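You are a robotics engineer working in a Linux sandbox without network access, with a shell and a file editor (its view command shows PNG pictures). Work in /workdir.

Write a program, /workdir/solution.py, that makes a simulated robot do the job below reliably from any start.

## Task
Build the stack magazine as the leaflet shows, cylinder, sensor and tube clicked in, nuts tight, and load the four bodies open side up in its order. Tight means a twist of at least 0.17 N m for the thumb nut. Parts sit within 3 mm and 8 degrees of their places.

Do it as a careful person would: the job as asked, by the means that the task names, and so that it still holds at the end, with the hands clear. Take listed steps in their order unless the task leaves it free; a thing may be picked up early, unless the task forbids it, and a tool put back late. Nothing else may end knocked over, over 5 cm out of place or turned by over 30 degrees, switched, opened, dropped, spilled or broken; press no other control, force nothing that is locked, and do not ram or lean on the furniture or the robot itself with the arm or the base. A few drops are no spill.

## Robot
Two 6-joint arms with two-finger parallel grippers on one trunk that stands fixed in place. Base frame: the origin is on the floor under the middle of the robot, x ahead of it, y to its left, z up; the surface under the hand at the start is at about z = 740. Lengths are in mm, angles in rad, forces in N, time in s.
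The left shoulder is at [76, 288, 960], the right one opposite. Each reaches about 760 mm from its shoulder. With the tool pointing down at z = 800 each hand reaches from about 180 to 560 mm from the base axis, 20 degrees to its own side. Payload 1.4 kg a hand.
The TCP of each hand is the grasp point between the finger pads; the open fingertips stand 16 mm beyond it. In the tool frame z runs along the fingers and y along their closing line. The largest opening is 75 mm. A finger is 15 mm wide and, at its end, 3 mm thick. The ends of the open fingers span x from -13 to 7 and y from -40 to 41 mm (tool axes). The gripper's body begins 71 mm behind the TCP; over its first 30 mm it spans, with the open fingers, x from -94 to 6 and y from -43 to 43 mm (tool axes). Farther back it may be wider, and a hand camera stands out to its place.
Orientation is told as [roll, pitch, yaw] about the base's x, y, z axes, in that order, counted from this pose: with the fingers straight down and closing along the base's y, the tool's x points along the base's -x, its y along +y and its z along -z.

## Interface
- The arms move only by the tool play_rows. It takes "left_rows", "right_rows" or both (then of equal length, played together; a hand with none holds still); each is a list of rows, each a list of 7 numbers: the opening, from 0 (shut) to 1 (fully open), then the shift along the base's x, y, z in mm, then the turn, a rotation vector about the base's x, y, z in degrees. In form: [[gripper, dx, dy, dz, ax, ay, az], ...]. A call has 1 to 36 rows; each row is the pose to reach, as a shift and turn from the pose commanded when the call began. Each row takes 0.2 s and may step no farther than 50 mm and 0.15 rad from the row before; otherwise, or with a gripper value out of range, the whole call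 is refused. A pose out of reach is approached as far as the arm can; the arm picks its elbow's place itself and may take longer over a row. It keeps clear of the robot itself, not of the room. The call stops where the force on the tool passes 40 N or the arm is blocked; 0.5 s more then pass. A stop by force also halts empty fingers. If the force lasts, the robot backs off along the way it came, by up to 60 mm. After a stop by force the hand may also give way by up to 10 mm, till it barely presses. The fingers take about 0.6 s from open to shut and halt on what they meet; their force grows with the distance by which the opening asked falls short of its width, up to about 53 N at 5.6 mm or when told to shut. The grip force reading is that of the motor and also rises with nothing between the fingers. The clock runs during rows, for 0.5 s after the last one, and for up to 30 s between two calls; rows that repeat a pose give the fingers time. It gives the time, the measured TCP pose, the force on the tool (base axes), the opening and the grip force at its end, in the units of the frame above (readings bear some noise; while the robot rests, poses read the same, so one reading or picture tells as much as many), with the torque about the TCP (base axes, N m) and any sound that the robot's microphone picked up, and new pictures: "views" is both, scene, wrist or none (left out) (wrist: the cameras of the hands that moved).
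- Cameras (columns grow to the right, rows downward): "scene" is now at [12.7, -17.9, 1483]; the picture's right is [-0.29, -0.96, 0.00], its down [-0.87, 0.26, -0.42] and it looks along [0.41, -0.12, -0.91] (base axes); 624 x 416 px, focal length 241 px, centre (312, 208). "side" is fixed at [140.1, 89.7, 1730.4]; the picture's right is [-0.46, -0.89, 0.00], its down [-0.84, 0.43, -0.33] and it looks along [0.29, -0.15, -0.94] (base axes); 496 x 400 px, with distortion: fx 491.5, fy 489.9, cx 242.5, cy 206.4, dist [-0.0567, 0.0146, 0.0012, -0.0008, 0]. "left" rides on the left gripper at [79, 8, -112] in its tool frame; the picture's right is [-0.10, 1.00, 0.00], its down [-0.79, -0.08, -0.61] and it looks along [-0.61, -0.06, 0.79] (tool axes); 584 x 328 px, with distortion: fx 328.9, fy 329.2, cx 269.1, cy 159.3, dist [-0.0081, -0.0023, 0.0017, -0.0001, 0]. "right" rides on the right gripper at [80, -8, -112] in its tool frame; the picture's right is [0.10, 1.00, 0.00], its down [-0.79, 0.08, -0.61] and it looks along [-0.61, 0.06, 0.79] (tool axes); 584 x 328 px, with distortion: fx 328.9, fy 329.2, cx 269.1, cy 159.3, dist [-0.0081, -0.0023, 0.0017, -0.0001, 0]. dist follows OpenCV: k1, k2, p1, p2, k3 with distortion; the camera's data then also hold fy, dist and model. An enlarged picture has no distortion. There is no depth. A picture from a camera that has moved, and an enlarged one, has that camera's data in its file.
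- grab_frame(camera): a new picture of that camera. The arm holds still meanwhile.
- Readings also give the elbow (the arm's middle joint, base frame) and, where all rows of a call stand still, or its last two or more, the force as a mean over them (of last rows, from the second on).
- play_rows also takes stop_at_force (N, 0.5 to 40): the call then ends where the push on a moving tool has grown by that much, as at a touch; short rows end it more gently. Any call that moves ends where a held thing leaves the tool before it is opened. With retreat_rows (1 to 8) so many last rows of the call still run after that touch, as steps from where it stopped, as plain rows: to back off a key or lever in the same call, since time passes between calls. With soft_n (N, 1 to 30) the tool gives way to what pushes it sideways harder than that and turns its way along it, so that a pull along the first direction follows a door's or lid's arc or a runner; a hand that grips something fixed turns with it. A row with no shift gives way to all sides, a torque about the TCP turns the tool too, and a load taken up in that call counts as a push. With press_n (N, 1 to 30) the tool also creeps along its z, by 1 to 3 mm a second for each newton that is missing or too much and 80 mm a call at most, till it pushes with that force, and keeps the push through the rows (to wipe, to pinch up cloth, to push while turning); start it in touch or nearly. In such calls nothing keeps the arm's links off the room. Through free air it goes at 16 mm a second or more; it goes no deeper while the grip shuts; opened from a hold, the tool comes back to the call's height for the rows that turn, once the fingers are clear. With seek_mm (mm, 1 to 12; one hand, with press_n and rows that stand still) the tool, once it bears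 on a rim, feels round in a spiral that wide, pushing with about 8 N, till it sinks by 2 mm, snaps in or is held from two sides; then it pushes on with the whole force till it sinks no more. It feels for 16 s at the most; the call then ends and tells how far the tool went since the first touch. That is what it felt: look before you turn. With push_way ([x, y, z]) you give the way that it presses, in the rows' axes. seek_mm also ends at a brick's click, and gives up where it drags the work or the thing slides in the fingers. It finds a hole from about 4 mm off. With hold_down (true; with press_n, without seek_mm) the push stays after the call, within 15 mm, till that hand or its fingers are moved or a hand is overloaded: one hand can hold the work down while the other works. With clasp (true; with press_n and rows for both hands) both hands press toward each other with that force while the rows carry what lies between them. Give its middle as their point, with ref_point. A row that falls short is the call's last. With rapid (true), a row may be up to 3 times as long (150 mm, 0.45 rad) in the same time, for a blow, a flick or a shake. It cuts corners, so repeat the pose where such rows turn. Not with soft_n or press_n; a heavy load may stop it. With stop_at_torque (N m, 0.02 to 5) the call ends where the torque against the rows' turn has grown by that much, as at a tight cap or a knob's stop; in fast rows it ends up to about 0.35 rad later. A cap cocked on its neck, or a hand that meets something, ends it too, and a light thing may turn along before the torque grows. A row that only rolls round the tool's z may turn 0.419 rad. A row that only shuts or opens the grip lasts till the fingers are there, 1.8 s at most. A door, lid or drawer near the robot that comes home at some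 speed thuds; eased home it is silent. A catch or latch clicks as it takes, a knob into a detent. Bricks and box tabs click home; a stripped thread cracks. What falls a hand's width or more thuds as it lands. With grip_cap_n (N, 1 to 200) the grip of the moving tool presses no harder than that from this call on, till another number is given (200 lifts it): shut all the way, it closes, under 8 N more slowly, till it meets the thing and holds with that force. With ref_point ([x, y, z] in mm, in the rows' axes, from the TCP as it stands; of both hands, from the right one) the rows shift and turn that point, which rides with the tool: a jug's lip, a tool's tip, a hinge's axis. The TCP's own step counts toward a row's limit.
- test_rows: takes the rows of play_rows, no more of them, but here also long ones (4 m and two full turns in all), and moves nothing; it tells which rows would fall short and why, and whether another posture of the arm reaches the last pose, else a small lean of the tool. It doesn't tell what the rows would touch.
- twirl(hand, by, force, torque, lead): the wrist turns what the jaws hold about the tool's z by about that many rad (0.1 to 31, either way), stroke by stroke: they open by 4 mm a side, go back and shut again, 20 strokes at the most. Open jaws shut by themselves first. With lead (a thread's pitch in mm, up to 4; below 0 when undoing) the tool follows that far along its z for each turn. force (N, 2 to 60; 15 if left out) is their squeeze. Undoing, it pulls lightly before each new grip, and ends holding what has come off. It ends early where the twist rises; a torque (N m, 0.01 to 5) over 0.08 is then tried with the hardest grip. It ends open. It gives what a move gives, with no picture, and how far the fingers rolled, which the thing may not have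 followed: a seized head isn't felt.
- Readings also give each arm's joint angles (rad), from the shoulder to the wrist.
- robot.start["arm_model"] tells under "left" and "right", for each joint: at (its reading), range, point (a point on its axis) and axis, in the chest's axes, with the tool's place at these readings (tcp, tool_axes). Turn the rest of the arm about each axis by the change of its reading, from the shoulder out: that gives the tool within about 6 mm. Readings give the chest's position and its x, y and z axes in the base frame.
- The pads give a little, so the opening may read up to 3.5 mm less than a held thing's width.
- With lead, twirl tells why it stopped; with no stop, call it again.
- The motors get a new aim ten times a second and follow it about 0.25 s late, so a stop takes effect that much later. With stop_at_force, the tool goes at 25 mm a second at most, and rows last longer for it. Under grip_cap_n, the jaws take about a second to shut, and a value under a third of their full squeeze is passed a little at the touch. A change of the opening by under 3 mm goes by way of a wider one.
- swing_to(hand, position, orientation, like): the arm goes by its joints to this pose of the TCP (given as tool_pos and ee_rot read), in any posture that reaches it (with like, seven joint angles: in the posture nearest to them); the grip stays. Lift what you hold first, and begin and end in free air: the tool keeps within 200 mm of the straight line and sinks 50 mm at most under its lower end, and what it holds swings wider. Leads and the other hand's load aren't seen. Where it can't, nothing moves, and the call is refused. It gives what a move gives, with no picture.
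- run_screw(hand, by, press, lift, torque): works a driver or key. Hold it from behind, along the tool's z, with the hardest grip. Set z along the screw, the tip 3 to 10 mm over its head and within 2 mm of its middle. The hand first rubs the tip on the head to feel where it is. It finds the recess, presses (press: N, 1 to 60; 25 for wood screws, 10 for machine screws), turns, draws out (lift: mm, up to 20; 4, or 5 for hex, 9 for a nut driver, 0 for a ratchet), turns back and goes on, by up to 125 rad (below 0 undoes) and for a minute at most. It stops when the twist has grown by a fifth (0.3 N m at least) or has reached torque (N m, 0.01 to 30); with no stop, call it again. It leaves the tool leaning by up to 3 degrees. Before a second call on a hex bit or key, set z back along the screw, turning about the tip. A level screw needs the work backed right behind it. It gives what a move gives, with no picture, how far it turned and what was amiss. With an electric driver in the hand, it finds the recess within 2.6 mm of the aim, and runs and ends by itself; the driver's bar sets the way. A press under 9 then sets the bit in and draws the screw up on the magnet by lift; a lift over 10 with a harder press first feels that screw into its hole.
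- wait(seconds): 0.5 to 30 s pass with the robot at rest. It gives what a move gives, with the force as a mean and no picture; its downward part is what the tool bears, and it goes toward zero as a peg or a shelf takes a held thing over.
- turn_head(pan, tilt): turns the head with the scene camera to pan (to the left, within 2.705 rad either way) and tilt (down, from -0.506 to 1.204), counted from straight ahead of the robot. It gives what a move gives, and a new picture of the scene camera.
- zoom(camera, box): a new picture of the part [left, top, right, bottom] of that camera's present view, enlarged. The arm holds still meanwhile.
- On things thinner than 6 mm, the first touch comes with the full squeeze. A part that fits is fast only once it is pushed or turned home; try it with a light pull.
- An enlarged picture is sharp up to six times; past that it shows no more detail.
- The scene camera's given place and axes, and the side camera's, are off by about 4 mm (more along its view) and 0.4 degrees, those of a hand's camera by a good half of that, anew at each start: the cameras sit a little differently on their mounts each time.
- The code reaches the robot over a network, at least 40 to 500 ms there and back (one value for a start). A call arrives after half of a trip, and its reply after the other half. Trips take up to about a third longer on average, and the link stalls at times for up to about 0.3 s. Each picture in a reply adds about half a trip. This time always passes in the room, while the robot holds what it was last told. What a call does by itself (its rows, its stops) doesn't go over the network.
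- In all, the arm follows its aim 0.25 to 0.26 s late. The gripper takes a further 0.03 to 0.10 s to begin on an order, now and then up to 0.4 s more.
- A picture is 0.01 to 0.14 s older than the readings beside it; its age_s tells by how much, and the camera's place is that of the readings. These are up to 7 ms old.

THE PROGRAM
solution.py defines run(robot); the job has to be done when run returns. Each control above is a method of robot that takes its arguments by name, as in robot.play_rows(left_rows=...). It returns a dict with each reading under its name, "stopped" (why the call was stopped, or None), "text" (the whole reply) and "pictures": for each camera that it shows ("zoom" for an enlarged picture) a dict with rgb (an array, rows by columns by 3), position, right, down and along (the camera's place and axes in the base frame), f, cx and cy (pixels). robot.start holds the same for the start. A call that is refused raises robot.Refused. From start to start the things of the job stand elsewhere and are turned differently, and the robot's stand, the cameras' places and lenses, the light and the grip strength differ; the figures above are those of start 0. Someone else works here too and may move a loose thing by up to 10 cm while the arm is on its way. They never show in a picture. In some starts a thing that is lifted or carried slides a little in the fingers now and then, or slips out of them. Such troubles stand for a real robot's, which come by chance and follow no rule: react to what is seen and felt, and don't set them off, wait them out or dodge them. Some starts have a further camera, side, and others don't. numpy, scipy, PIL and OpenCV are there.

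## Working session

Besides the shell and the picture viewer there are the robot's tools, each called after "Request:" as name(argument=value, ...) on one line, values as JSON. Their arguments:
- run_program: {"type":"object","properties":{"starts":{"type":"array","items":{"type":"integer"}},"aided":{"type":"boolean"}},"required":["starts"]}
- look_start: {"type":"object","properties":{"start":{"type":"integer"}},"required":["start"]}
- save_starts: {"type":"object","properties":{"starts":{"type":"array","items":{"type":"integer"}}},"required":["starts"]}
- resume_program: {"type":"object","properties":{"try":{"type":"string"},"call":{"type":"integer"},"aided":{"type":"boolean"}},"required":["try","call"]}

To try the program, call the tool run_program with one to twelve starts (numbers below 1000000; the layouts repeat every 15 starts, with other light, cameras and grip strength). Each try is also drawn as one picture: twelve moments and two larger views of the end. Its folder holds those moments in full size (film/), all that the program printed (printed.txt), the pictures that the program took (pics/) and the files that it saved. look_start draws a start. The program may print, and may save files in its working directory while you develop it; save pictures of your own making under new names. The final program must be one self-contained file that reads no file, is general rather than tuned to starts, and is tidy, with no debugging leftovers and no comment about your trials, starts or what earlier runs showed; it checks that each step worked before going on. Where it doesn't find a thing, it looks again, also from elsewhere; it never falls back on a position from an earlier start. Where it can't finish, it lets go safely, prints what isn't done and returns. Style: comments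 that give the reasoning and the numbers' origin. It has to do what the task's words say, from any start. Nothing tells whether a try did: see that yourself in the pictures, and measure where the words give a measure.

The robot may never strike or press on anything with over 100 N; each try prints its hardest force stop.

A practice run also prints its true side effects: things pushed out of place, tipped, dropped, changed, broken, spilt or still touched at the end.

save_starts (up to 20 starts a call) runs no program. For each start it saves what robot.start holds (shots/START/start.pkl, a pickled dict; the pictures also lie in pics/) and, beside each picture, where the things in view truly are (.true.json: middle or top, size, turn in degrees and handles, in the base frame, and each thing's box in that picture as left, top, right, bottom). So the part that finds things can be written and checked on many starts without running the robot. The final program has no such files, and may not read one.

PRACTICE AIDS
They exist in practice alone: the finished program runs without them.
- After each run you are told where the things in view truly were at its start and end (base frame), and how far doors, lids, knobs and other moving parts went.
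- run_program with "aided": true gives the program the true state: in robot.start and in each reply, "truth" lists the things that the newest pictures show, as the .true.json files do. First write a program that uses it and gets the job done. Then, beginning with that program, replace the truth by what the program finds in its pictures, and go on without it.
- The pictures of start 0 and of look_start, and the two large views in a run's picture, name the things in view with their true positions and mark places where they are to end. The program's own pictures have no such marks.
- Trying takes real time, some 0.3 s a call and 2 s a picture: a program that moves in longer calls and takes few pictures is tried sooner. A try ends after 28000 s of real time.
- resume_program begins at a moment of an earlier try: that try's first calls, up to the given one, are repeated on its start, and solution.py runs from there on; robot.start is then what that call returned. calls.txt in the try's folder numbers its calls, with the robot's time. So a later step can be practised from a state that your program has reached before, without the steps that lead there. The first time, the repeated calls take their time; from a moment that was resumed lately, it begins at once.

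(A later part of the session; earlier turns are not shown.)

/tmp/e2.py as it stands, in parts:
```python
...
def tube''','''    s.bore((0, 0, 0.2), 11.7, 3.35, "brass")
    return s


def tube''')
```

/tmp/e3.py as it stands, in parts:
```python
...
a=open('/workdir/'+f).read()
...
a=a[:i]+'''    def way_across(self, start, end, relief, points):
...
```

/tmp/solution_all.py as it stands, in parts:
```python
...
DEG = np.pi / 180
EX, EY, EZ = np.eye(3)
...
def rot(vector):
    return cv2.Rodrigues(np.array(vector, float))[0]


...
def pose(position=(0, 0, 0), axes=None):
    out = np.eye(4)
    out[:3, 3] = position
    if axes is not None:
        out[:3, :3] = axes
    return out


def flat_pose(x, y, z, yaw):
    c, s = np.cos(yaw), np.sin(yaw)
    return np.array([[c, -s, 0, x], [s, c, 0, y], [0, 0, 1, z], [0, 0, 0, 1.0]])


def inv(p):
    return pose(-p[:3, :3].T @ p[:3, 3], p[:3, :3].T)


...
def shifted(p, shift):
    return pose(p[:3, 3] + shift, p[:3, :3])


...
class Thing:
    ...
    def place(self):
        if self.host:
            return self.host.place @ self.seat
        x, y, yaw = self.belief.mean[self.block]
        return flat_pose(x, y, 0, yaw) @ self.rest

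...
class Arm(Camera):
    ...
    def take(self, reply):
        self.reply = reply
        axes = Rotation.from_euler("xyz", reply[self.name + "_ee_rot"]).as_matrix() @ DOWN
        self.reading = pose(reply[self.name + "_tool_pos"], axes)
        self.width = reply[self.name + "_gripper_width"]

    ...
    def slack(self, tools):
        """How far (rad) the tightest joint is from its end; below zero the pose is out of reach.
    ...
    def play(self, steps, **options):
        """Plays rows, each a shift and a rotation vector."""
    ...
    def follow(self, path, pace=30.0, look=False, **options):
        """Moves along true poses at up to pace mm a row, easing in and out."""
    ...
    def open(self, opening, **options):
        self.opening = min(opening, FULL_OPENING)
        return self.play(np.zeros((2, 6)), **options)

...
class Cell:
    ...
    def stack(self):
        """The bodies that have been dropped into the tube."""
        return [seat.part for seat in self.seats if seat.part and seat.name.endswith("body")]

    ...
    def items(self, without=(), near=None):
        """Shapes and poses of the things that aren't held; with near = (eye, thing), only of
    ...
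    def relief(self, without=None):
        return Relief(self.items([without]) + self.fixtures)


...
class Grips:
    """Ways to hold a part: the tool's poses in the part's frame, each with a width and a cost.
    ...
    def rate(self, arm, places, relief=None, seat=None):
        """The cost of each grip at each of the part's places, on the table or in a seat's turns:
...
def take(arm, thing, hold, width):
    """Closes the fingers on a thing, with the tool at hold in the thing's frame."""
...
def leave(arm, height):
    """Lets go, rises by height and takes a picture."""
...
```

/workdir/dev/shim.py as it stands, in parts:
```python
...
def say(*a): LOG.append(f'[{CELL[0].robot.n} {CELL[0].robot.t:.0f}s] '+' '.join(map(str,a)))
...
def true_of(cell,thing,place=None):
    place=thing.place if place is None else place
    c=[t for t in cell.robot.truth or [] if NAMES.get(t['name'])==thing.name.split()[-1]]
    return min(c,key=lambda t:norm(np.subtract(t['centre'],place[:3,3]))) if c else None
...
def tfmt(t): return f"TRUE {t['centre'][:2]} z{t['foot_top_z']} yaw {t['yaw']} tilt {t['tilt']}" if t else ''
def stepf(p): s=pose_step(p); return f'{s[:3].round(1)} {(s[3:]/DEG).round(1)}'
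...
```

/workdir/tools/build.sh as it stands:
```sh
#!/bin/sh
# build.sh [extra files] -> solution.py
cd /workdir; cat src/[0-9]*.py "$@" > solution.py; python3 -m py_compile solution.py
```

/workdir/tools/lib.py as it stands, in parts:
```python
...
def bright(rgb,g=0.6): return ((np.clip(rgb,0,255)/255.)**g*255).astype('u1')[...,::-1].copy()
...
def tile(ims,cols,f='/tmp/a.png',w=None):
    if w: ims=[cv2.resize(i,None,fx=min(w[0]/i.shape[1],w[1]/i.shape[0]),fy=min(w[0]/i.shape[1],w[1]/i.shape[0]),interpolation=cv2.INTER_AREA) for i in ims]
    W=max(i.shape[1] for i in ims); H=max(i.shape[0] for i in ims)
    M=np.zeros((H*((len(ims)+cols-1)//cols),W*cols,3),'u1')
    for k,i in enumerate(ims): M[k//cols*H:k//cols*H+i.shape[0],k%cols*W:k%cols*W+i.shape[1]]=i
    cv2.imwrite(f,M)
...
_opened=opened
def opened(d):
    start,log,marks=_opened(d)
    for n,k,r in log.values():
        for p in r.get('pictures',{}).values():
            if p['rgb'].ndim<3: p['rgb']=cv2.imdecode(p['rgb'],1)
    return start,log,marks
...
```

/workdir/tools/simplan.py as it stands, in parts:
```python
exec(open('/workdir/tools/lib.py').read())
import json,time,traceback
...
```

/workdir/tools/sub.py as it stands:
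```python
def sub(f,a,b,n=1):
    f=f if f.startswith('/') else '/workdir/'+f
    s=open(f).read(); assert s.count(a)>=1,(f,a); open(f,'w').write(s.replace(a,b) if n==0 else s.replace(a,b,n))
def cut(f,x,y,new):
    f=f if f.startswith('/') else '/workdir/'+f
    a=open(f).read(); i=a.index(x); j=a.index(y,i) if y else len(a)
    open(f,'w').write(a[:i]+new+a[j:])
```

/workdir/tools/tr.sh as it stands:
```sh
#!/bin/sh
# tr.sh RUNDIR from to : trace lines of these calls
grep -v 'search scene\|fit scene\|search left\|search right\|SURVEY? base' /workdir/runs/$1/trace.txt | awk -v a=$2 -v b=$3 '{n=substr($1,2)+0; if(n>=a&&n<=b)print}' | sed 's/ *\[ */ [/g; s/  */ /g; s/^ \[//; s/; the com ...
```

```bash
cd /workdir; export OMP_NUM_THREADS=1; cat > /tmp/t.py <<'E'
exec(open('/workdir/tools/lib.py').read())
ims=[]
for run,cs in (('045_start81',(153,257,268,278)),('045_start80',(70,71,86,87,155,192)),('045_start70',(334,436))):
    start,log,marks=_opened(run)
    for c in cs:
        for n,p in log[c][2].get('pictures',{}).items():
            im=bright(cv2.imdecode(p['rgb'],1),0.8); cv2.putText(im,f'{run[-2:]} {c} {n}',(5,15),0,0.5,(0,0,255),1); ims.append(im)
tile(ims,3)
E
python3 /tmp/t.py; ls -la --time-style=full-iso runs/045_start*/log.pkl | awk '{print $7,$9}'; tools/tr.sh 045_start80 0 20
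```

```text
23:43:06.425036363 runs/045_start70/log.pkl
23:34:46.861058798 runs/045_start71/log.pkl
23:32:37.181064621 runs/045_start72/log.pkl
23:37:56.381050286 runs/045_start73/log.pkl
23:34:06.825060596 runs/045_start74/log.pkl
23:40:20.537043813 runs/045_start75/log.pkl
23:32:57.333063716 runs/045_start76/log.pkl
23:33:36.429061961 runs/045_start77/log.pkl
23:35:00.197058199 runs/045_start78/log.pkl
23:34:37.013059240 runs/045_start79/log.pkl
23:39:26.973046218 runs/045_start80/log.pkl
00:20:11.100936455 runs/045_start81/log.pkl
0 0s] fingers True [0.8 3.8 2.6] [-0.1 0. 0.1]
0 0s] fingers True [-1. -1.4 1.5] [-0. -0. -0.]
12 6s] room 238 438 [652.9 -8.7 740. ] yaw -91.5 tilt 0.0 ['p', 'y', 't', 'p']
13 34s] fit left base sup 0.96 innov [11.9 3.9 4.9] [2.1 -2.3 -1.4]
19 70s] -- drag base:l lean 0/0 w16 cost 14.9 from [514. 18.] to [388. 29.] -53 base [513.8 17.7 740. ] yaw -87.9 tilt 0.0 TRUE [515.0, 18.0] z [740.0
19 70s] -- aside bridge:l lean 10/10 w56 cost 4.1 from [308. 26.] to [438. 300.] 20
```

View /tmp/a.png

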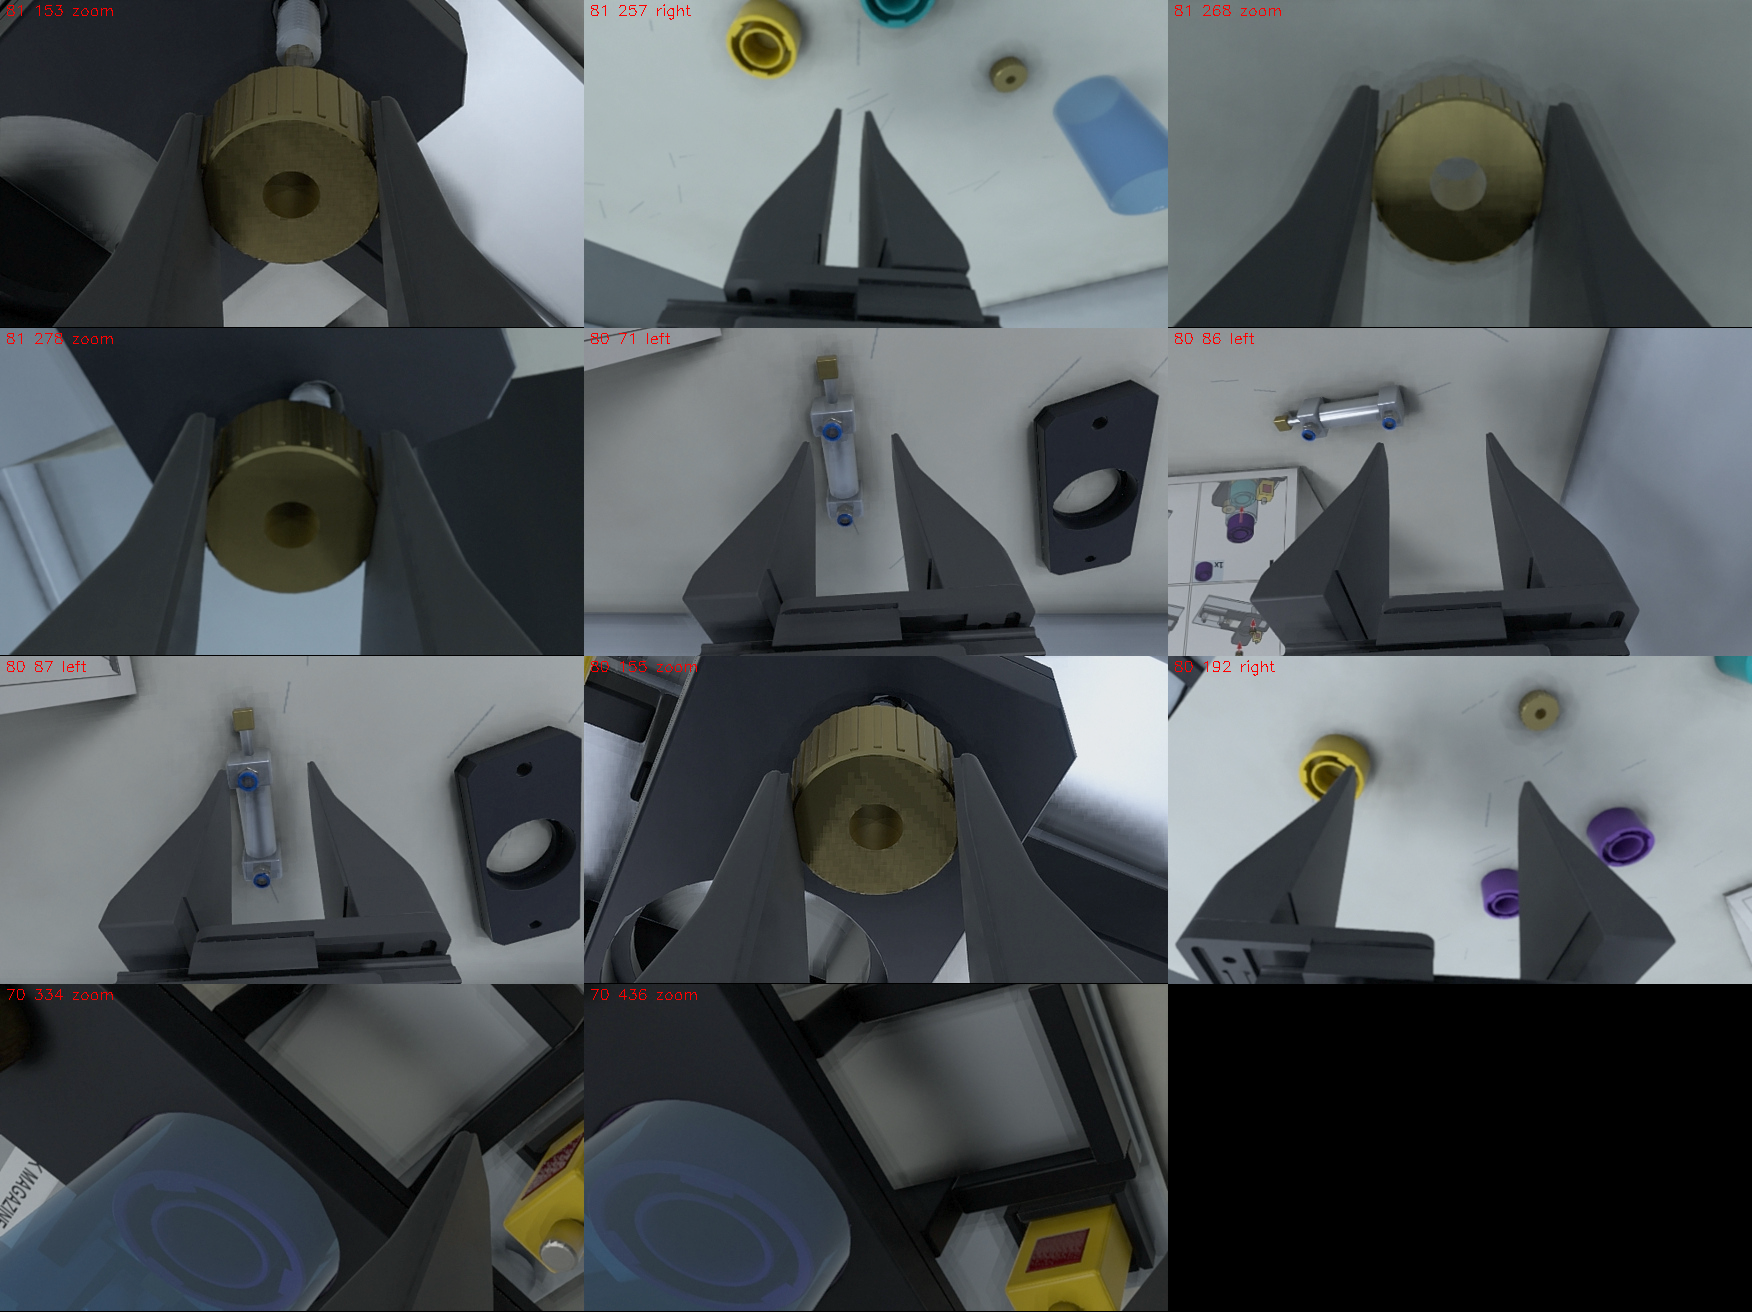

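```bash
cd /workdir; export OMP_NUM_THREADS=1; cat tools/resume.py; python3 tools/resume.py 045_start70 | tail -12; sed -n 326,334p runs/045_start70/calls.txt | cut -c1-150
cat > dev/e_shake.py <<'E'
class Enough(BaseException): pass
def work(cell,attempt):
    base=cell.base; body=cell.stack[0]
    def state(tag):
        cell.robot.grab_frame(camera=arm.name); t=true_of(cell,body); b=true_of(cell,base)
        say('>>>',tag,tfmt(t),'base',tfmt(b),arm.reply[arm.name+'_wrist_force'],arm.width,arm.reply['stopped'])
        if t and t['tilt']<3 and t['foot_top_z'][0]<760 and b['tilt']<1: leave(arm,50); raise Enough
    grips=Grips([((-45,y,46),EX,56,0) for y in (-52,-38,38,52)],rises=(0,))
    costs=[grips.rate(a,base.place,cell.relief()) for a in cell.arms]
    h,k=np.unravel_index(np.argmin(costs),np.shape(costs)); arm=cell.arms[h]
    say('hold',arm.name,stepf(grips.tools[k]),np.min(costs))
    take(arm,base,grips.tools[k],56); arm.held=None
    state('taken')
    for axis,amp in METHODS:
        way=base.place[:3,axis]*amp
        arm.play([np.r_[way*s,0,0,0] for s in (0.5,-1,1,-1,1,-1,1,-0.5,0,0)],rapid=True)
        state((axis,amp))
    leave(arm,50); raise Enough
METHODS=[(0,10),(0,20),(0,35),(1,20),(1,35),(0,50),(1,50)]
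E
```

```text
import sys,glob,pickle,zlib,base64
d='/workdir/runs/'+sys.argv[1]; m=pickle.load(open(d+'/log.pkl','rb'))[2]
if len(sys.argv)<3: print({k:v[0] for k,v in m.items()}); sys.exit()
c=int(sys.argv[2]); open('/workdir/dev/state.py','w').write(f'RESUME=({c},{base64.b64encode(zlib.compress(m[c][1]))!r})\n'); print(d,'call',c,m[c][0])
{19: 'plan drag', 29: 'plan drag', 39: 'plan drag', 47: 'plan pusher', 48: 'let go', 62: 'plan pusher', 76: 'plan cylinder', 87: 'plan cylinder', 103: 'plan sensor', 114: 'plan bridge', 127: 'plan nut', 137: 'tighten', 212: 'plan nut', 224: 'tighten', 295: 'plan tube', 314: 'plan purple body', 331: 'centre', 338: 'let go', 351: 'centre', 357: 'let go', 370: 'centre', 376: 'let go', 389: 'centre', 395: 'let go', 408: 'centre', 421: 'let go', 434: 'centre', 436: 'plan yellow body', 449: 'confirm body', 455: 'let go', 466: 'confirm body', 472: 'let go', 483: 'confirm body', 490: 'let go', 501: 'confirm body', 508: 'let go', 519: 'confirm body', 526: 'let go', 538: 'confirm body', 544: 'let go'}
326 1065.4 s zoom
327 1070.1 s play_rows
328 1074.1 s play_rows
329 1076.9 s play_rows
330 1077.9 s play_rows
331 1079.9 s play_rows
332 1085.5 s play_rows
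333 1088.6 s play_rows
334 1090.9 s zoom
```

```bash
cd /workdir; export OMP_NUM_THREADS=1; python3 tools/resume.py 045_start70 331; python3 - <<'E'
exec(open('/workdir/tools/sub.py').read())
sub('dev/e_shake.py','''        way=base.place[:3,axis]*amp
''','''        if axis=='t':
            hinge=base.place@pose((121,0,0)); t0=arm.tool
            path=[hinge@pose(axes=rot(a*DEG*EY))@inv(hinge)@t0 for a in np.linspace(0,amp,8)]
            try:
                arm.follow(path[1:],pace=15); state(('up',amp))
            except Trouble: pass
            try: arm.follow(path[::-1][1:],pace=10)
            except Trouble: pass
            state(('down',amp)); continue
        way=base.place[:3,axis]*amp
''')
sub('dev/e_shake.py',"METHODS=[(0,10)","METHODS=[('t',12),('t',25),(0,10)")
E
tools/build.sh dev/shim.py dev/state.py dev/e_shake.py dev/trace.py
```

```text
/workdir/runs/045_start70 call 331 centre
```

Request:
resume_program(try="045_start70", call=331, aided=true)

```text
start 70: the program ran to its end; ended at 1119 s after 32 calls; force stops 0; side effects: none; picture: runs/046_start70/film.png
truly, at the start (base frame, mm): magazine base middle [505.0, 43.0, 771.0], turned -87.0 degrees; pusher block middle [327.0, 236.0, 751.0], turned 49.0 degrees; tube bridge middle [330.0, 114.0, 747.0], turned -120.0 degrees; wide-bore cylinder body middle [472.0, -156.0, 752.0], turned -154.0 degrees; wide-bore cylinder body middle [372.0, 6.0, 752.0], turned -113.0 degrees; wide-bore cylinder body middle [398.0, -154.0, 752.0], turned 5.0 degrees; wide-bore cylinder body middle [586.0, -264.0, 752.0], turned 53.0 degrees; feed cylinder middle [566.0, 324.0, 756.0], turned -171.0 degrees; light sensor middle [464.0, 239.0, 761.0], turned -150.0 degrees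; thumb nut middle [389.0, 202.0, 746.0], turned 66.0 degrees; thumb nut middle [371.0, -347.0, 746.0], turned -19.0 degrees; stack tube middle [277.0, -14.0, 782.0], turned -116.0 degrees
truly, at the end (base frame, mm): magazine base middle [458.0, 31.0, 771.0], turned -54.0 degrees; pusher block middle [460.0, 27.0, 763.0], turned -54.0 degrees; tube bridge middle [431.0, 66.0, 785.0], turned -53.0 degrees; wide-bore cylinder body middle [431.0, 66.0, 788.0], turned -124.0 degrees; wide-bore cylinder body middle [473.0, -420.0, 752.0], turned -167.0 degrees; wide-bore cylinder body middle [398.0, -154.0, 752.0], turned 5.0 degrees; wide-bore cylinder body middle [586.0, -264.0, 752.0], turned 53.0 degrees; feed cylinder middle [496.0, -21.0, 774.0], turned -54.0 degrees; light sensor middle [436.0, 137.0, 769.0], turned -53.0 degrees; thumb nut middle [477.0, 101.0, 798.0], turned 10.0 degrees; thumb nut middle [384.0, 32.0, 798.0], turned -166.0 degrees; stack tube middle [431.0, 66.0, 824.0], turned 2.0 degrees; magazine leaflet middle [763.0, 52.0, 873.0], turned -86.0 degrees
calls 363 t 1119.4
```

```bash
cd /workdir; d=$(ls -d runs/046*); cut -c1-220 $d/trace.txt
```

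```text
[334 0s] hold left [-45.  51.  56.] [ 127.3 -127.3    0. ] 0.14728901767548871
[339 1100s]   took base in 5 w 55.4 gf 53.2
[340 1100s] >>> taken TRUE [399.0, 63.0] z[772.0, 804.0] yaw -122.0 tilt 7 base TRUE [427.0, 28.0] z[740.0, 803.0] yaw -52.0 tilt 0 [8.1, -2.5, 3.0] 55.4 None
[342 1102s] >>> ('up', 12) TRUE [410.0, 55.0] z[800.0, 835.0] yaw -123.0 tilt 14 base TRUE [435.0, 23.0] z[738.0, 847.0] yaw -53.0 tilt 11 [-8.6, 6.2, -6.2] 55.4 None
[344 1105s] >>> ('down', 12) TRUE [399.0, 63.0] z[772.0, 804.0] yaw -123.0 tilt 7 base TRUE [427.0, 28.0] z[740.0, 803.0] yaw -52.0 tilt 0 [6.7, -1.3, -2.5] 55.4 None
[345 1106s]    ~ left  row 6 (row 6: joint 4 at its end (1 is at the shoulder); short by 4.0 mm and 0.017 rad)
[345 1106s] !!!!! TROUBLE the left arm was held up (short of its goal) < run run work follow play_poses
[346 1108s]    ~ left  row 2 (row 2: joint 4 at its end (1 is at the shoulder); short by 6.0 mm and 0.035 rad)
[346 1108s] !!!!! TROUBLE the left arm was held up (short of its goal) < run run work follow play_poses
[347 1108s] >>> ('down', 25) TRUE [408.0, 51.0] z[805.0, 840.0] yaw -122.0 tilt 15 base TRUE [433.0, 20.0] z[738.0, 854.0] yaw -52.0 tilt 13 [-6.0, 4.0, -6.2] 55.4 None
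[348 1109s]    ~ left  row 3 (row 3: joint 4 at its end (1 is at the shoulder); short by 8.0 mm and 0.0 rad)
[349 1109s] >>> (0, 10) TRUE [407.0, 51.0] z[805.0, 841.0] yaw -122.0 tilt 15 base TRUE [433.0, 20.0] z[738.0, 855.0] yaw -51.0 tilt 13 [-7.7, 6.1, -6.2] 55.4 None
[350 1110s]    ~ left  row 1 (row 1: joint 4 at its end (1 is at the shoulder); short by 8.0 mm and 0.0 rad)
[351 1110s] >>> (0, 20) TRUE [407.0, 51.0] z[805.0, 840.0] yaw -122.0 tilt 15 base TRUE [432.0, 20.0] z[738.0, 855.0] yaw -51.0 tilt 13 [8.0, -1.3, -2.0] 55.4 None
[352 1111s]    ~ left  row 1 (row 1: joint 4 at its end (1 is at the shoulder); short by 15.0 mm and 0.0 rad)
[353 1111s] >>> (0, 35) TRUE [408.0, 50.0] z[805.0, 841.0] yaw -122.0 tilt 14 base TRUE [433.0, 19.0] z[738.0, 856.0] yaw -51.0 tilt 13 [-9.1, 7.3, -5.5] 55.4 None
[354 1112s]    ~ left  row 3 (row 3: joint 4 at its end (1 is at the shoulder); short by 11.0 mm and 0.0 rad)
[355 1112s] >>> (1, 20) TRUE [414.0, 44.0] z[801.0, 835.0] yaw -122.0 tilt 13 base TRUE [440.0, 12.0] z[738.0, 848.0] yaw -52.0 tilt 11 [-1.9, -2.4, -10.4] 55.4 None
[356 1113s]    ~ left  row 1 (row 1: joint 4 at its end (1 is at the shoulder); short by 10.0 mm and 0.0 rad)
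[357 1113s] >>> (1, 35) TRUE [422.0, 49.0] z[799.0, 834.0] yaw -122.0 tilt 12 base TRUE [447.0, 17.0] z[738.0, 846.0] yaw -52.0 tilt 11 [-10.0, 1.8, -9.3] 55.4 None
[358 1114s]    ~ left  row 1 (row 1: joint 4 at its end (1 is at the shoulder); short by 24.0 mm and 0.0 rad)
[359 1114s] >>> (0, 50) TRUE [421.0, 49.0] z[799.0, 833.0] yaw -122.0 tilt 12 base TRUE [447.0, 17.0] z[738.0, 845.0] yaw -52.0 tilt 10 [8.8, -5.4, -6.3] 55.4 None
[360 1115s]    ~ left  row 1 (row 1: joint 4 at its end (1 is at the shoulder); short by 14.0 mm and 0.0 rad)
[361 1115s] >>> (1, 50) TRUE [431.0, 56.0] z[798.0, 831.0] yaw -122.0 tilt 11 base TRUE [457.0, 24.0] z[738.0, 843.0] yaw -51.0 tilt 10 [8.5, -4.5, -6.5] 55.4 None
[362 1117s]    ~ left  row 1 (row 1: the arm can't take that pose from this posture; short by 0.0 mm and 0.07 rad)
```

```bash
cd /workdir; export OMP_NUM_THREADS=1; python3 - <<'E'
exec(open('/workdir/tools/sub.py').read())
sub('dev/e_shake.py',"METHODS=[('t',12),('t',25),(0,10),(0,20),(0,35),(1,20),(1,35),(0,50),(1,50)]","METHODS=[(0,10),(0,20),(0,35),(1,20),(1,35),(0,50),(1,50)]")
sub('dev/e_shake.py',"costs=[grips.rate(a,base.place,cell.relief()) for a in cell.arms]","costs=[grips.rate(a,base.place,cell.relief())-6*np.minimum(a.slack(base.place@grips.tools),0.5) for a in cell.arms]")
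sub('dev/e_shake.py',"        state((axis,amp))","        state((axis,amp,arm.reply['t']))")
E
tools/build.sh dev/shim.py dev/state.py dev/e_shake.py dev/trace.py
```

```text
(no output)
```

Request:
resume_program(try="045_start70", call=331, aided=true)

```text
start 70: the program ran to its end; ended at 1122 s after 25 calls; force stops 1, the hardest at 40 N; side effects: none; picture: runs/047_start70/film.png
truly, at the start (base frame, mm): magazine base middle [505.0, 43.0, 771.0], turned -87.0 degrees; pusher block middle [327.0, 236.0, 751.0], turned 49.0 degrees; tube bridge middle [330.0, 114.0, 747.0], turned -120.0 degrees; wide-bore cylinder body middle [472.0, -156.0, 752.0], turned -154.0 degrees; wide-bore cylinder body middle [372.0, 6.0, 752.0], turned -113.0 degrees; wide-bore cylinder body middle [398.0, -154.0, 752.0], turned 5.0 degrees; wide-bore cylinder body middle [586.0, -264.0, 752.0], turned 53.0 degrees; feed cylinder middle [566.0, 324.0, 756.0], turned -171.0 degrees; light sensor middle [464.0, 239.0, 761.0], turned -150.0 degrees; thumb nut middle [389.0, 202.0, 746.0], turned 66.0 degrees; thumb nut middle [371.0, -347.0, 746.0], turned -19.0 degrees; stack tube middle [277.0, -14.0, 782.0], turned -116.0 degrees
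truly, at the end (base frame, mm): magazine base middle [444.0, 39.0, 771.0], turned -50.0 degrees; pusher block middle [447.0, 37.0, 763.0], turned -50.0 degrees; tube bridge middle [415.0, 73.0, 785.0], turned -50.0 degrees; wide-bore cylinder body middle [415.0, 73.0, 788.0], turned -121.0 degrees; wide-bore cylinder body middle [473.0, -420.0, 752.0], turned -167.0 degrees; wide-bore cylinder body middle [398.0, -154.0, 752.0], turned 5.0 degrees; wide-bore cylinder body middle [586.0, -264.0, 752.0], turned 53.0 degrees; feed cylinder middle [485.0, -11.0, 774.0], turned -50.0 degrees; light sensor middle [417.0, 144.0, 769.0], turned -50.0 degrees; thumb nut middle [460.0, 110.0, 798.0], turned 13.0 degrees; thumb nut middle [370.0, 36.0, 798.0], turned -163.0 degrees; stack tube middle [415.0, 73.0, 824.0], turned 5.0 degrees; magazine leaflet middle [763.0, 52.0, 873.0], turned -86.0 degrees
calls 356 t 1122.2
```

```bash
cd /workdir; d=$(ls -d runs/047*); cut -c1-220 $d/trace.txt
```

```text
[334 0s] hold left [-45.  51.  56.] [ 127.3 -127.3    0. ] -2.4094740527476666
[339 1100s]   took base in 5 w 55.2 gf 52.7
[340 1100s] >>> taken TRUE [399.0, 63.0] z[772.0, 804.0] yaw -122.0 tilt 7 base TRUE [427.0, 28.0] z[740.0, 803.0] yaw -52.0 tilt 0 [-4.9, 3.1, 0.1] 55.2 None
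[342 1102s] >>> (0, 10, 1102.5) TRUE [405.0, 68.0] z[773.0, 804.0] yaw -122.0 tilt 7 base TRUE [433.0, 34.0] z[740.0, 804.0] yaw -51.0 tilt 0 [-4.9, 6.6, -0.8] 55.2 None
[343 1105s]    ~  stopped in row 9 (left hand): the force on the tool passed its limit at 40 N (the readings are from after the stop); the commanded pose is now the measured one
[344 1105s] >>> (0, 20, 1104.9) TRUE [413.0, 66.0] z[773.0, 804.0] yaw -121.0 tilt 7 base TRUE [442.0, 31.0] z[740.0, 803.0] yaw -50.0 tilt 0 [5.4, -1.4, 1.5] 55.2 stopped in row 9 (left hand): the force on the tool pass
[346 1108s] >>> (0, 35, 1107.6) TRUE [424.0, 64.0] z[774.0, 805.0] yaw -119.0 tilt 7 base TRUE [454.0, 30.0] z[740.0, 808.0] yaw -48.0 tilt 1 [10.6, -3.7, 2.1] 55.7 None
[348 1110s] >>> (1, 20, 1110.4) TRUE [420.0, 68.0] z[773.0, 804.0] yaw -121.0 tilt 7 base TRUE [448.0, 34.0] z[740.0, 803.0] yaw -51.0 tilt 0 [-3.1, 1.8, -2.1] 55.7 None
[350 1113s] >>> (1, 35, 1113.3) TRUE [412.0, 74.0] z[773.0, 804.0] yaw -122.0 tilt 7 base TRUE [440.0, 39.0] z[740.0, 804.0] yaw -51.0 tilt 0 [-5.6, 3.3, -2.0] 55.7 None
[352 1116s] >>> (0, 50, 1116.1) TRUE [416.0, 76.0] z[775.0, 806.0] yaw -120.0 tilt 7 base TRUE [445.0, 43.0] z[740.0, 807.0] yaw -49.0 tilt 1 [-6.0, 6.0, -0.6] 55.7 None
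[354 1119s] >>> (1, 50, 1118.8) TRUE [415.0, 73.0] z[773.0, 804.0] yaw -121.0 tilt 7 base TRUE [444.0, 39.0] z[740.0, 803.0] yaw -50.0 tilt 0 [-5.8, 3.8, -1.9] 55.4 None
```

```bash
cd /workdir; export OMP_NUM_THREADS=1; cat > dev/e_pull.py <<'E'
class Enough(BaseException): pass
def work(cell,attempt):
    base=cell.base; body=cell.stack[0]; tube=cell.seats[6].part
    def state(tag):
        cell.robot.grab_frame(camera=arm.name); t=true_of(cell,body); b=true_of(cell,tube)
        say('>>>',tag,tfmt(t),'tube',tfmt(b),'base',true_of(cell,base)['yaw'],arm.reply[arm.name+'_wrist_force'],arm.reply[arm.name+'_moment'],arm.width,arm.reply['stopped'])
    grips=Grips([((0,0,50),EY,48,0)],rises=(0,))
    places=tube.place@tube.kind.spins
    costs=[grips.rate(a,places,cell.relief())-6*np.minimum(a.slack(places[:,None]@grips.tools),0.5) for a in cell.arms]
    h,j,k=np.unravel_index(np.argmin(costs),np.shape(costs)); arm=cell.arms[h]
    hold=tube.kind.spins[j]@grips.tools[k]
    say('hold',arm.name,stepf(hold),np.min(costs))
    take(arm,tube,hold,48); arm.held=None
    state('taken')
    axis=pose(tube.place[:3,3])
    def turn(a):
        t0=arm.tool
        try: arm.follow([axis@flat_pose(0,0,0,x*DEG)@inv(axis)@t0 for x in np.linspace(0,a,6)[1:]],pace=15)
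        except Trouble: pass
        state(('turn',a))
    if TURN: turn(20); turn(-40); turn(20)
    for k in range(8):
        arm.follow([shifted(arm.tool,(4 if k<6 else 15)*EZ)],pace=2); state(('up',k))
    raise Enough
TURN=True
E
tools/build.sh dev/shim.py dev/state.py dev/e_pull.py dev/trace.py
```

```text
(no output)
```

Request:
resume_program(try="045_start70", call=331, aided=true)

```text
start 70: the program ran to its end; ended at 1120 s after 31 calls; force stops 0; side effects: mg tube is still touched; picture: runs/048_start70/film.png
truly, at the start (base frame, mm): magazine base middle [505.0, 43.0, 771.0], turned -87.0 degrees; pusher block middle [327.0, 236.0, 751.0], turned 49.0 degrees; tube bridge middle [330.0, 114.0, 747.0], turned -120.0 degrees; wide-bore cylinder body middle [472.0, -156.0, 752.0], turned -154.0 degrees; wide-bore cylinder body middle [372.0, 6.0, 752.0], turned -113.0 degrees; wide-bore cylinder body middle [398.0, -154.0, 752.0], turned 5.0 degrees; wide-bore cylinder body middle [586.0, -264.0, 752.0], turned 53.0 degrees; feed cylinder middle [566.0, 324.0, 756.0], turned -171.0 degrees; light sensor middle [464.0, 239.0, 761.0], turned -150.0 degrees; thumb nut middle [389.0, 202.0, 746.0], turned 66.0 degrees; thumb nut middle [371.0, -347.0, 746.0], turned -19.0 degrees; stack tube middle [277.0, -14.0, 782.0], turned -116.0 degrees
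truly, at the end (base frame, mm): magazine base middle [437.0, 41.0, 771.0], turned -47.0 degrees; pusher block middle [440.0, 39.0, 763.0], turned -47.0 degrees; tube bridge middle [407.0, 74.0, 785.0], turned -47.0 degrees; wide-bore cylinder body middle [407.0, 74.0, 781.0], turned -105.0 degrees; wide-bore cylinder body middle [473.0, -420.0, 752.0], turned -167.0 degrees; wide-bore cylinder body middle [398.0, -154.0, 752.0], turned 5.0 degrees; wide-bore cylinder body middle [586.0, -264.0, 752.0], turned 53.0 degrees; feed cylinder middle [481.0, -6.0, 774.0], turned -47.0 degrees; light sensor middle [404.0, 144.0, 769.0], turned -47.0 degrees; thumb nut middle [449.0, 114.0, 798.0], turned 16.0 degrees; thumb nut middle [364.0, 35.0, 798.0], turned -159.0 degrees; stack tube middle [396.0, 67.0, 877.0], turned 13.0 degrees; magazine leaflet middle [763.0, 52.0, 873.0], turned -86.0 degrees
calls 362 t 1120.2
```

```bash
cd /workdir; d=$(ls -d runs/048*); cut -c1-220 $d/trace.txt
```

```text
[334 0s] hold left [-0.2  1.  60. ] [115.7 137.9   0. ] -2.8663472200775257
[339 1098s]   took tube in 5 w 46.8 gf 52.6
[340 1098s] >>> taken TRUE [399.0, 63.0] z[772.0, 804.0] yaw -122.0 tilt 7 tube TRUE [399.0, 63.0] z[782.0, 866.0] yaw 4.0 tilt 0 base -52.0 [1.2, -1.6, 2.3] [0.4, 0.49, -0.12] 46.8 None
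[342 1100s] >>> ('turn', 20) TRUE [399.0, 68.0] z[773.0, 804.0] yaw -118.0 tilt 7 tube TRUE [399.0, 67.0] z[782.0, 867.0] yaw 22.0 tilt 1 base -47.0 [-1.0, 2.5, 2.5] [0.03, -0.11, -0.09] 46.8 None
[344 1104s] >>> ('turn', -40) TRUE [411.0, 73.0] z[773.0, 803.0] yaw -128.0 tilt 7 tube TRUE [411.0, 74.0] z[782.0, 866.0] yaw -2.0 tilt 0 base -54.0 [7.9, 2.3, 3.5] [0.06, 0.03, 0.6] 46.4 None
[346 1107s] >>> ('turn', 20) TRUE [408.0, 78.0] z[773.0, 803.0] yaw -120.0 tilt 7 tube TRUE [409.0, 78.0] z[782.0, 866.0] yaw 10.0 tilt 0 base -49.0 [4.3, 3.0, 1.2] [0.08, 0.15, -0.64] 46.4 None
[348 1108s] >>> ('up', 0) TRUE [407.0, 75.0] z[772.0, 804.0] yaw -118.0 tilt 7 tube TRUE [407.0, 74.0] z[782.0, 866.0] yaw 13.0 tilt 0 base -47.0 [-1.6, 3.2, -5.8] [0.12, -0.67, 0.03] 46.4 None
[349 1109s]    ~ pop 
[350 1109s] >>> ('up', 1) TRUE [406.0, 74.0] z[774.0, 803.0] yaw -119.0 tilt 5 tube TRUE [407.0, 74.0] z[787.0, 871.0] yaw 13.0 tilt 0 base -47.0 [-1.4, 4.6, -2.0] [0.14, -0.17, -0.05] 46.4 None
[352 1111s] >>> ('up', 2) TRUE [406.0, 74.0] z[774.0, 803.0] yaw -119.0 tilt 5 tube TRUE [406.0, 74.0] z[790.0, 875.0] yaw 13.0 tilt 1 base -47.0 [2.2, 1.2, -2.3] [0.17, -0.15, -0.02] 46.4 None
[354 1112s] >>> ('up', 3) TRUE [405.0, 72.0] z[777.0, 810.0] yaw -120.0 tilt 10 tube TRUE [404.0, 71.0] z[795.0, 881.0] yaw 13.0 tilt 2 base -47.0 [1.3, 0.5, -0.6] [0.08, -0.14, -0.01] 46.4 None
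[356 1113s] >>> ('up', 4) TRUE [404.0, 71.0] z[776.0, 814.0] yaw -119.0 tilt 16 tube TRUE [403.0, 71.0] z[799.0, 885.0] yaw 13.0 tilt 2 base -47.0 [1.3, 1.1, -0.4] [0.11, -0.14, -0.03] 46.4 None
[358 1115s] >>> ('up', 5) TRUE [403.0, 71.0] z[776.0, 818.0] yaw -118.0 tilt 22 tube TRUE [402.0, 71.0] z[802.0, 888.0] yaw 13.0 tilt 2 base -47.0 [1.3, 0.0, -1.4] [0.1, -0.11, -0.02] 46.4 None
[360 1118s] >>> ('up', 6) TRUE [407.0, 74.0] z[761.0, 801.0] yaw -105.0 tilt 16 tube TRUE [397.0, 67.0] z[818.0, 906.0] yaw 13.0 tilt 4 base -47.0 [0.4, 0.5, -1.4] [0.01, -0.06, 0.0] 46.4 None
[362 1120s] >>> ('up', 7) TRUE [407.0, 74.0] z[761.0, 801.0] yaw -105.0 tilt 16 tube TRUE [396.0, 67.0] z[833.0, 921.0] yaw 13.0 tilt 4 base -47.0 [2.7, -1.4, -0.4] [0.03, -0.05, 0.01] 46.4 None
```

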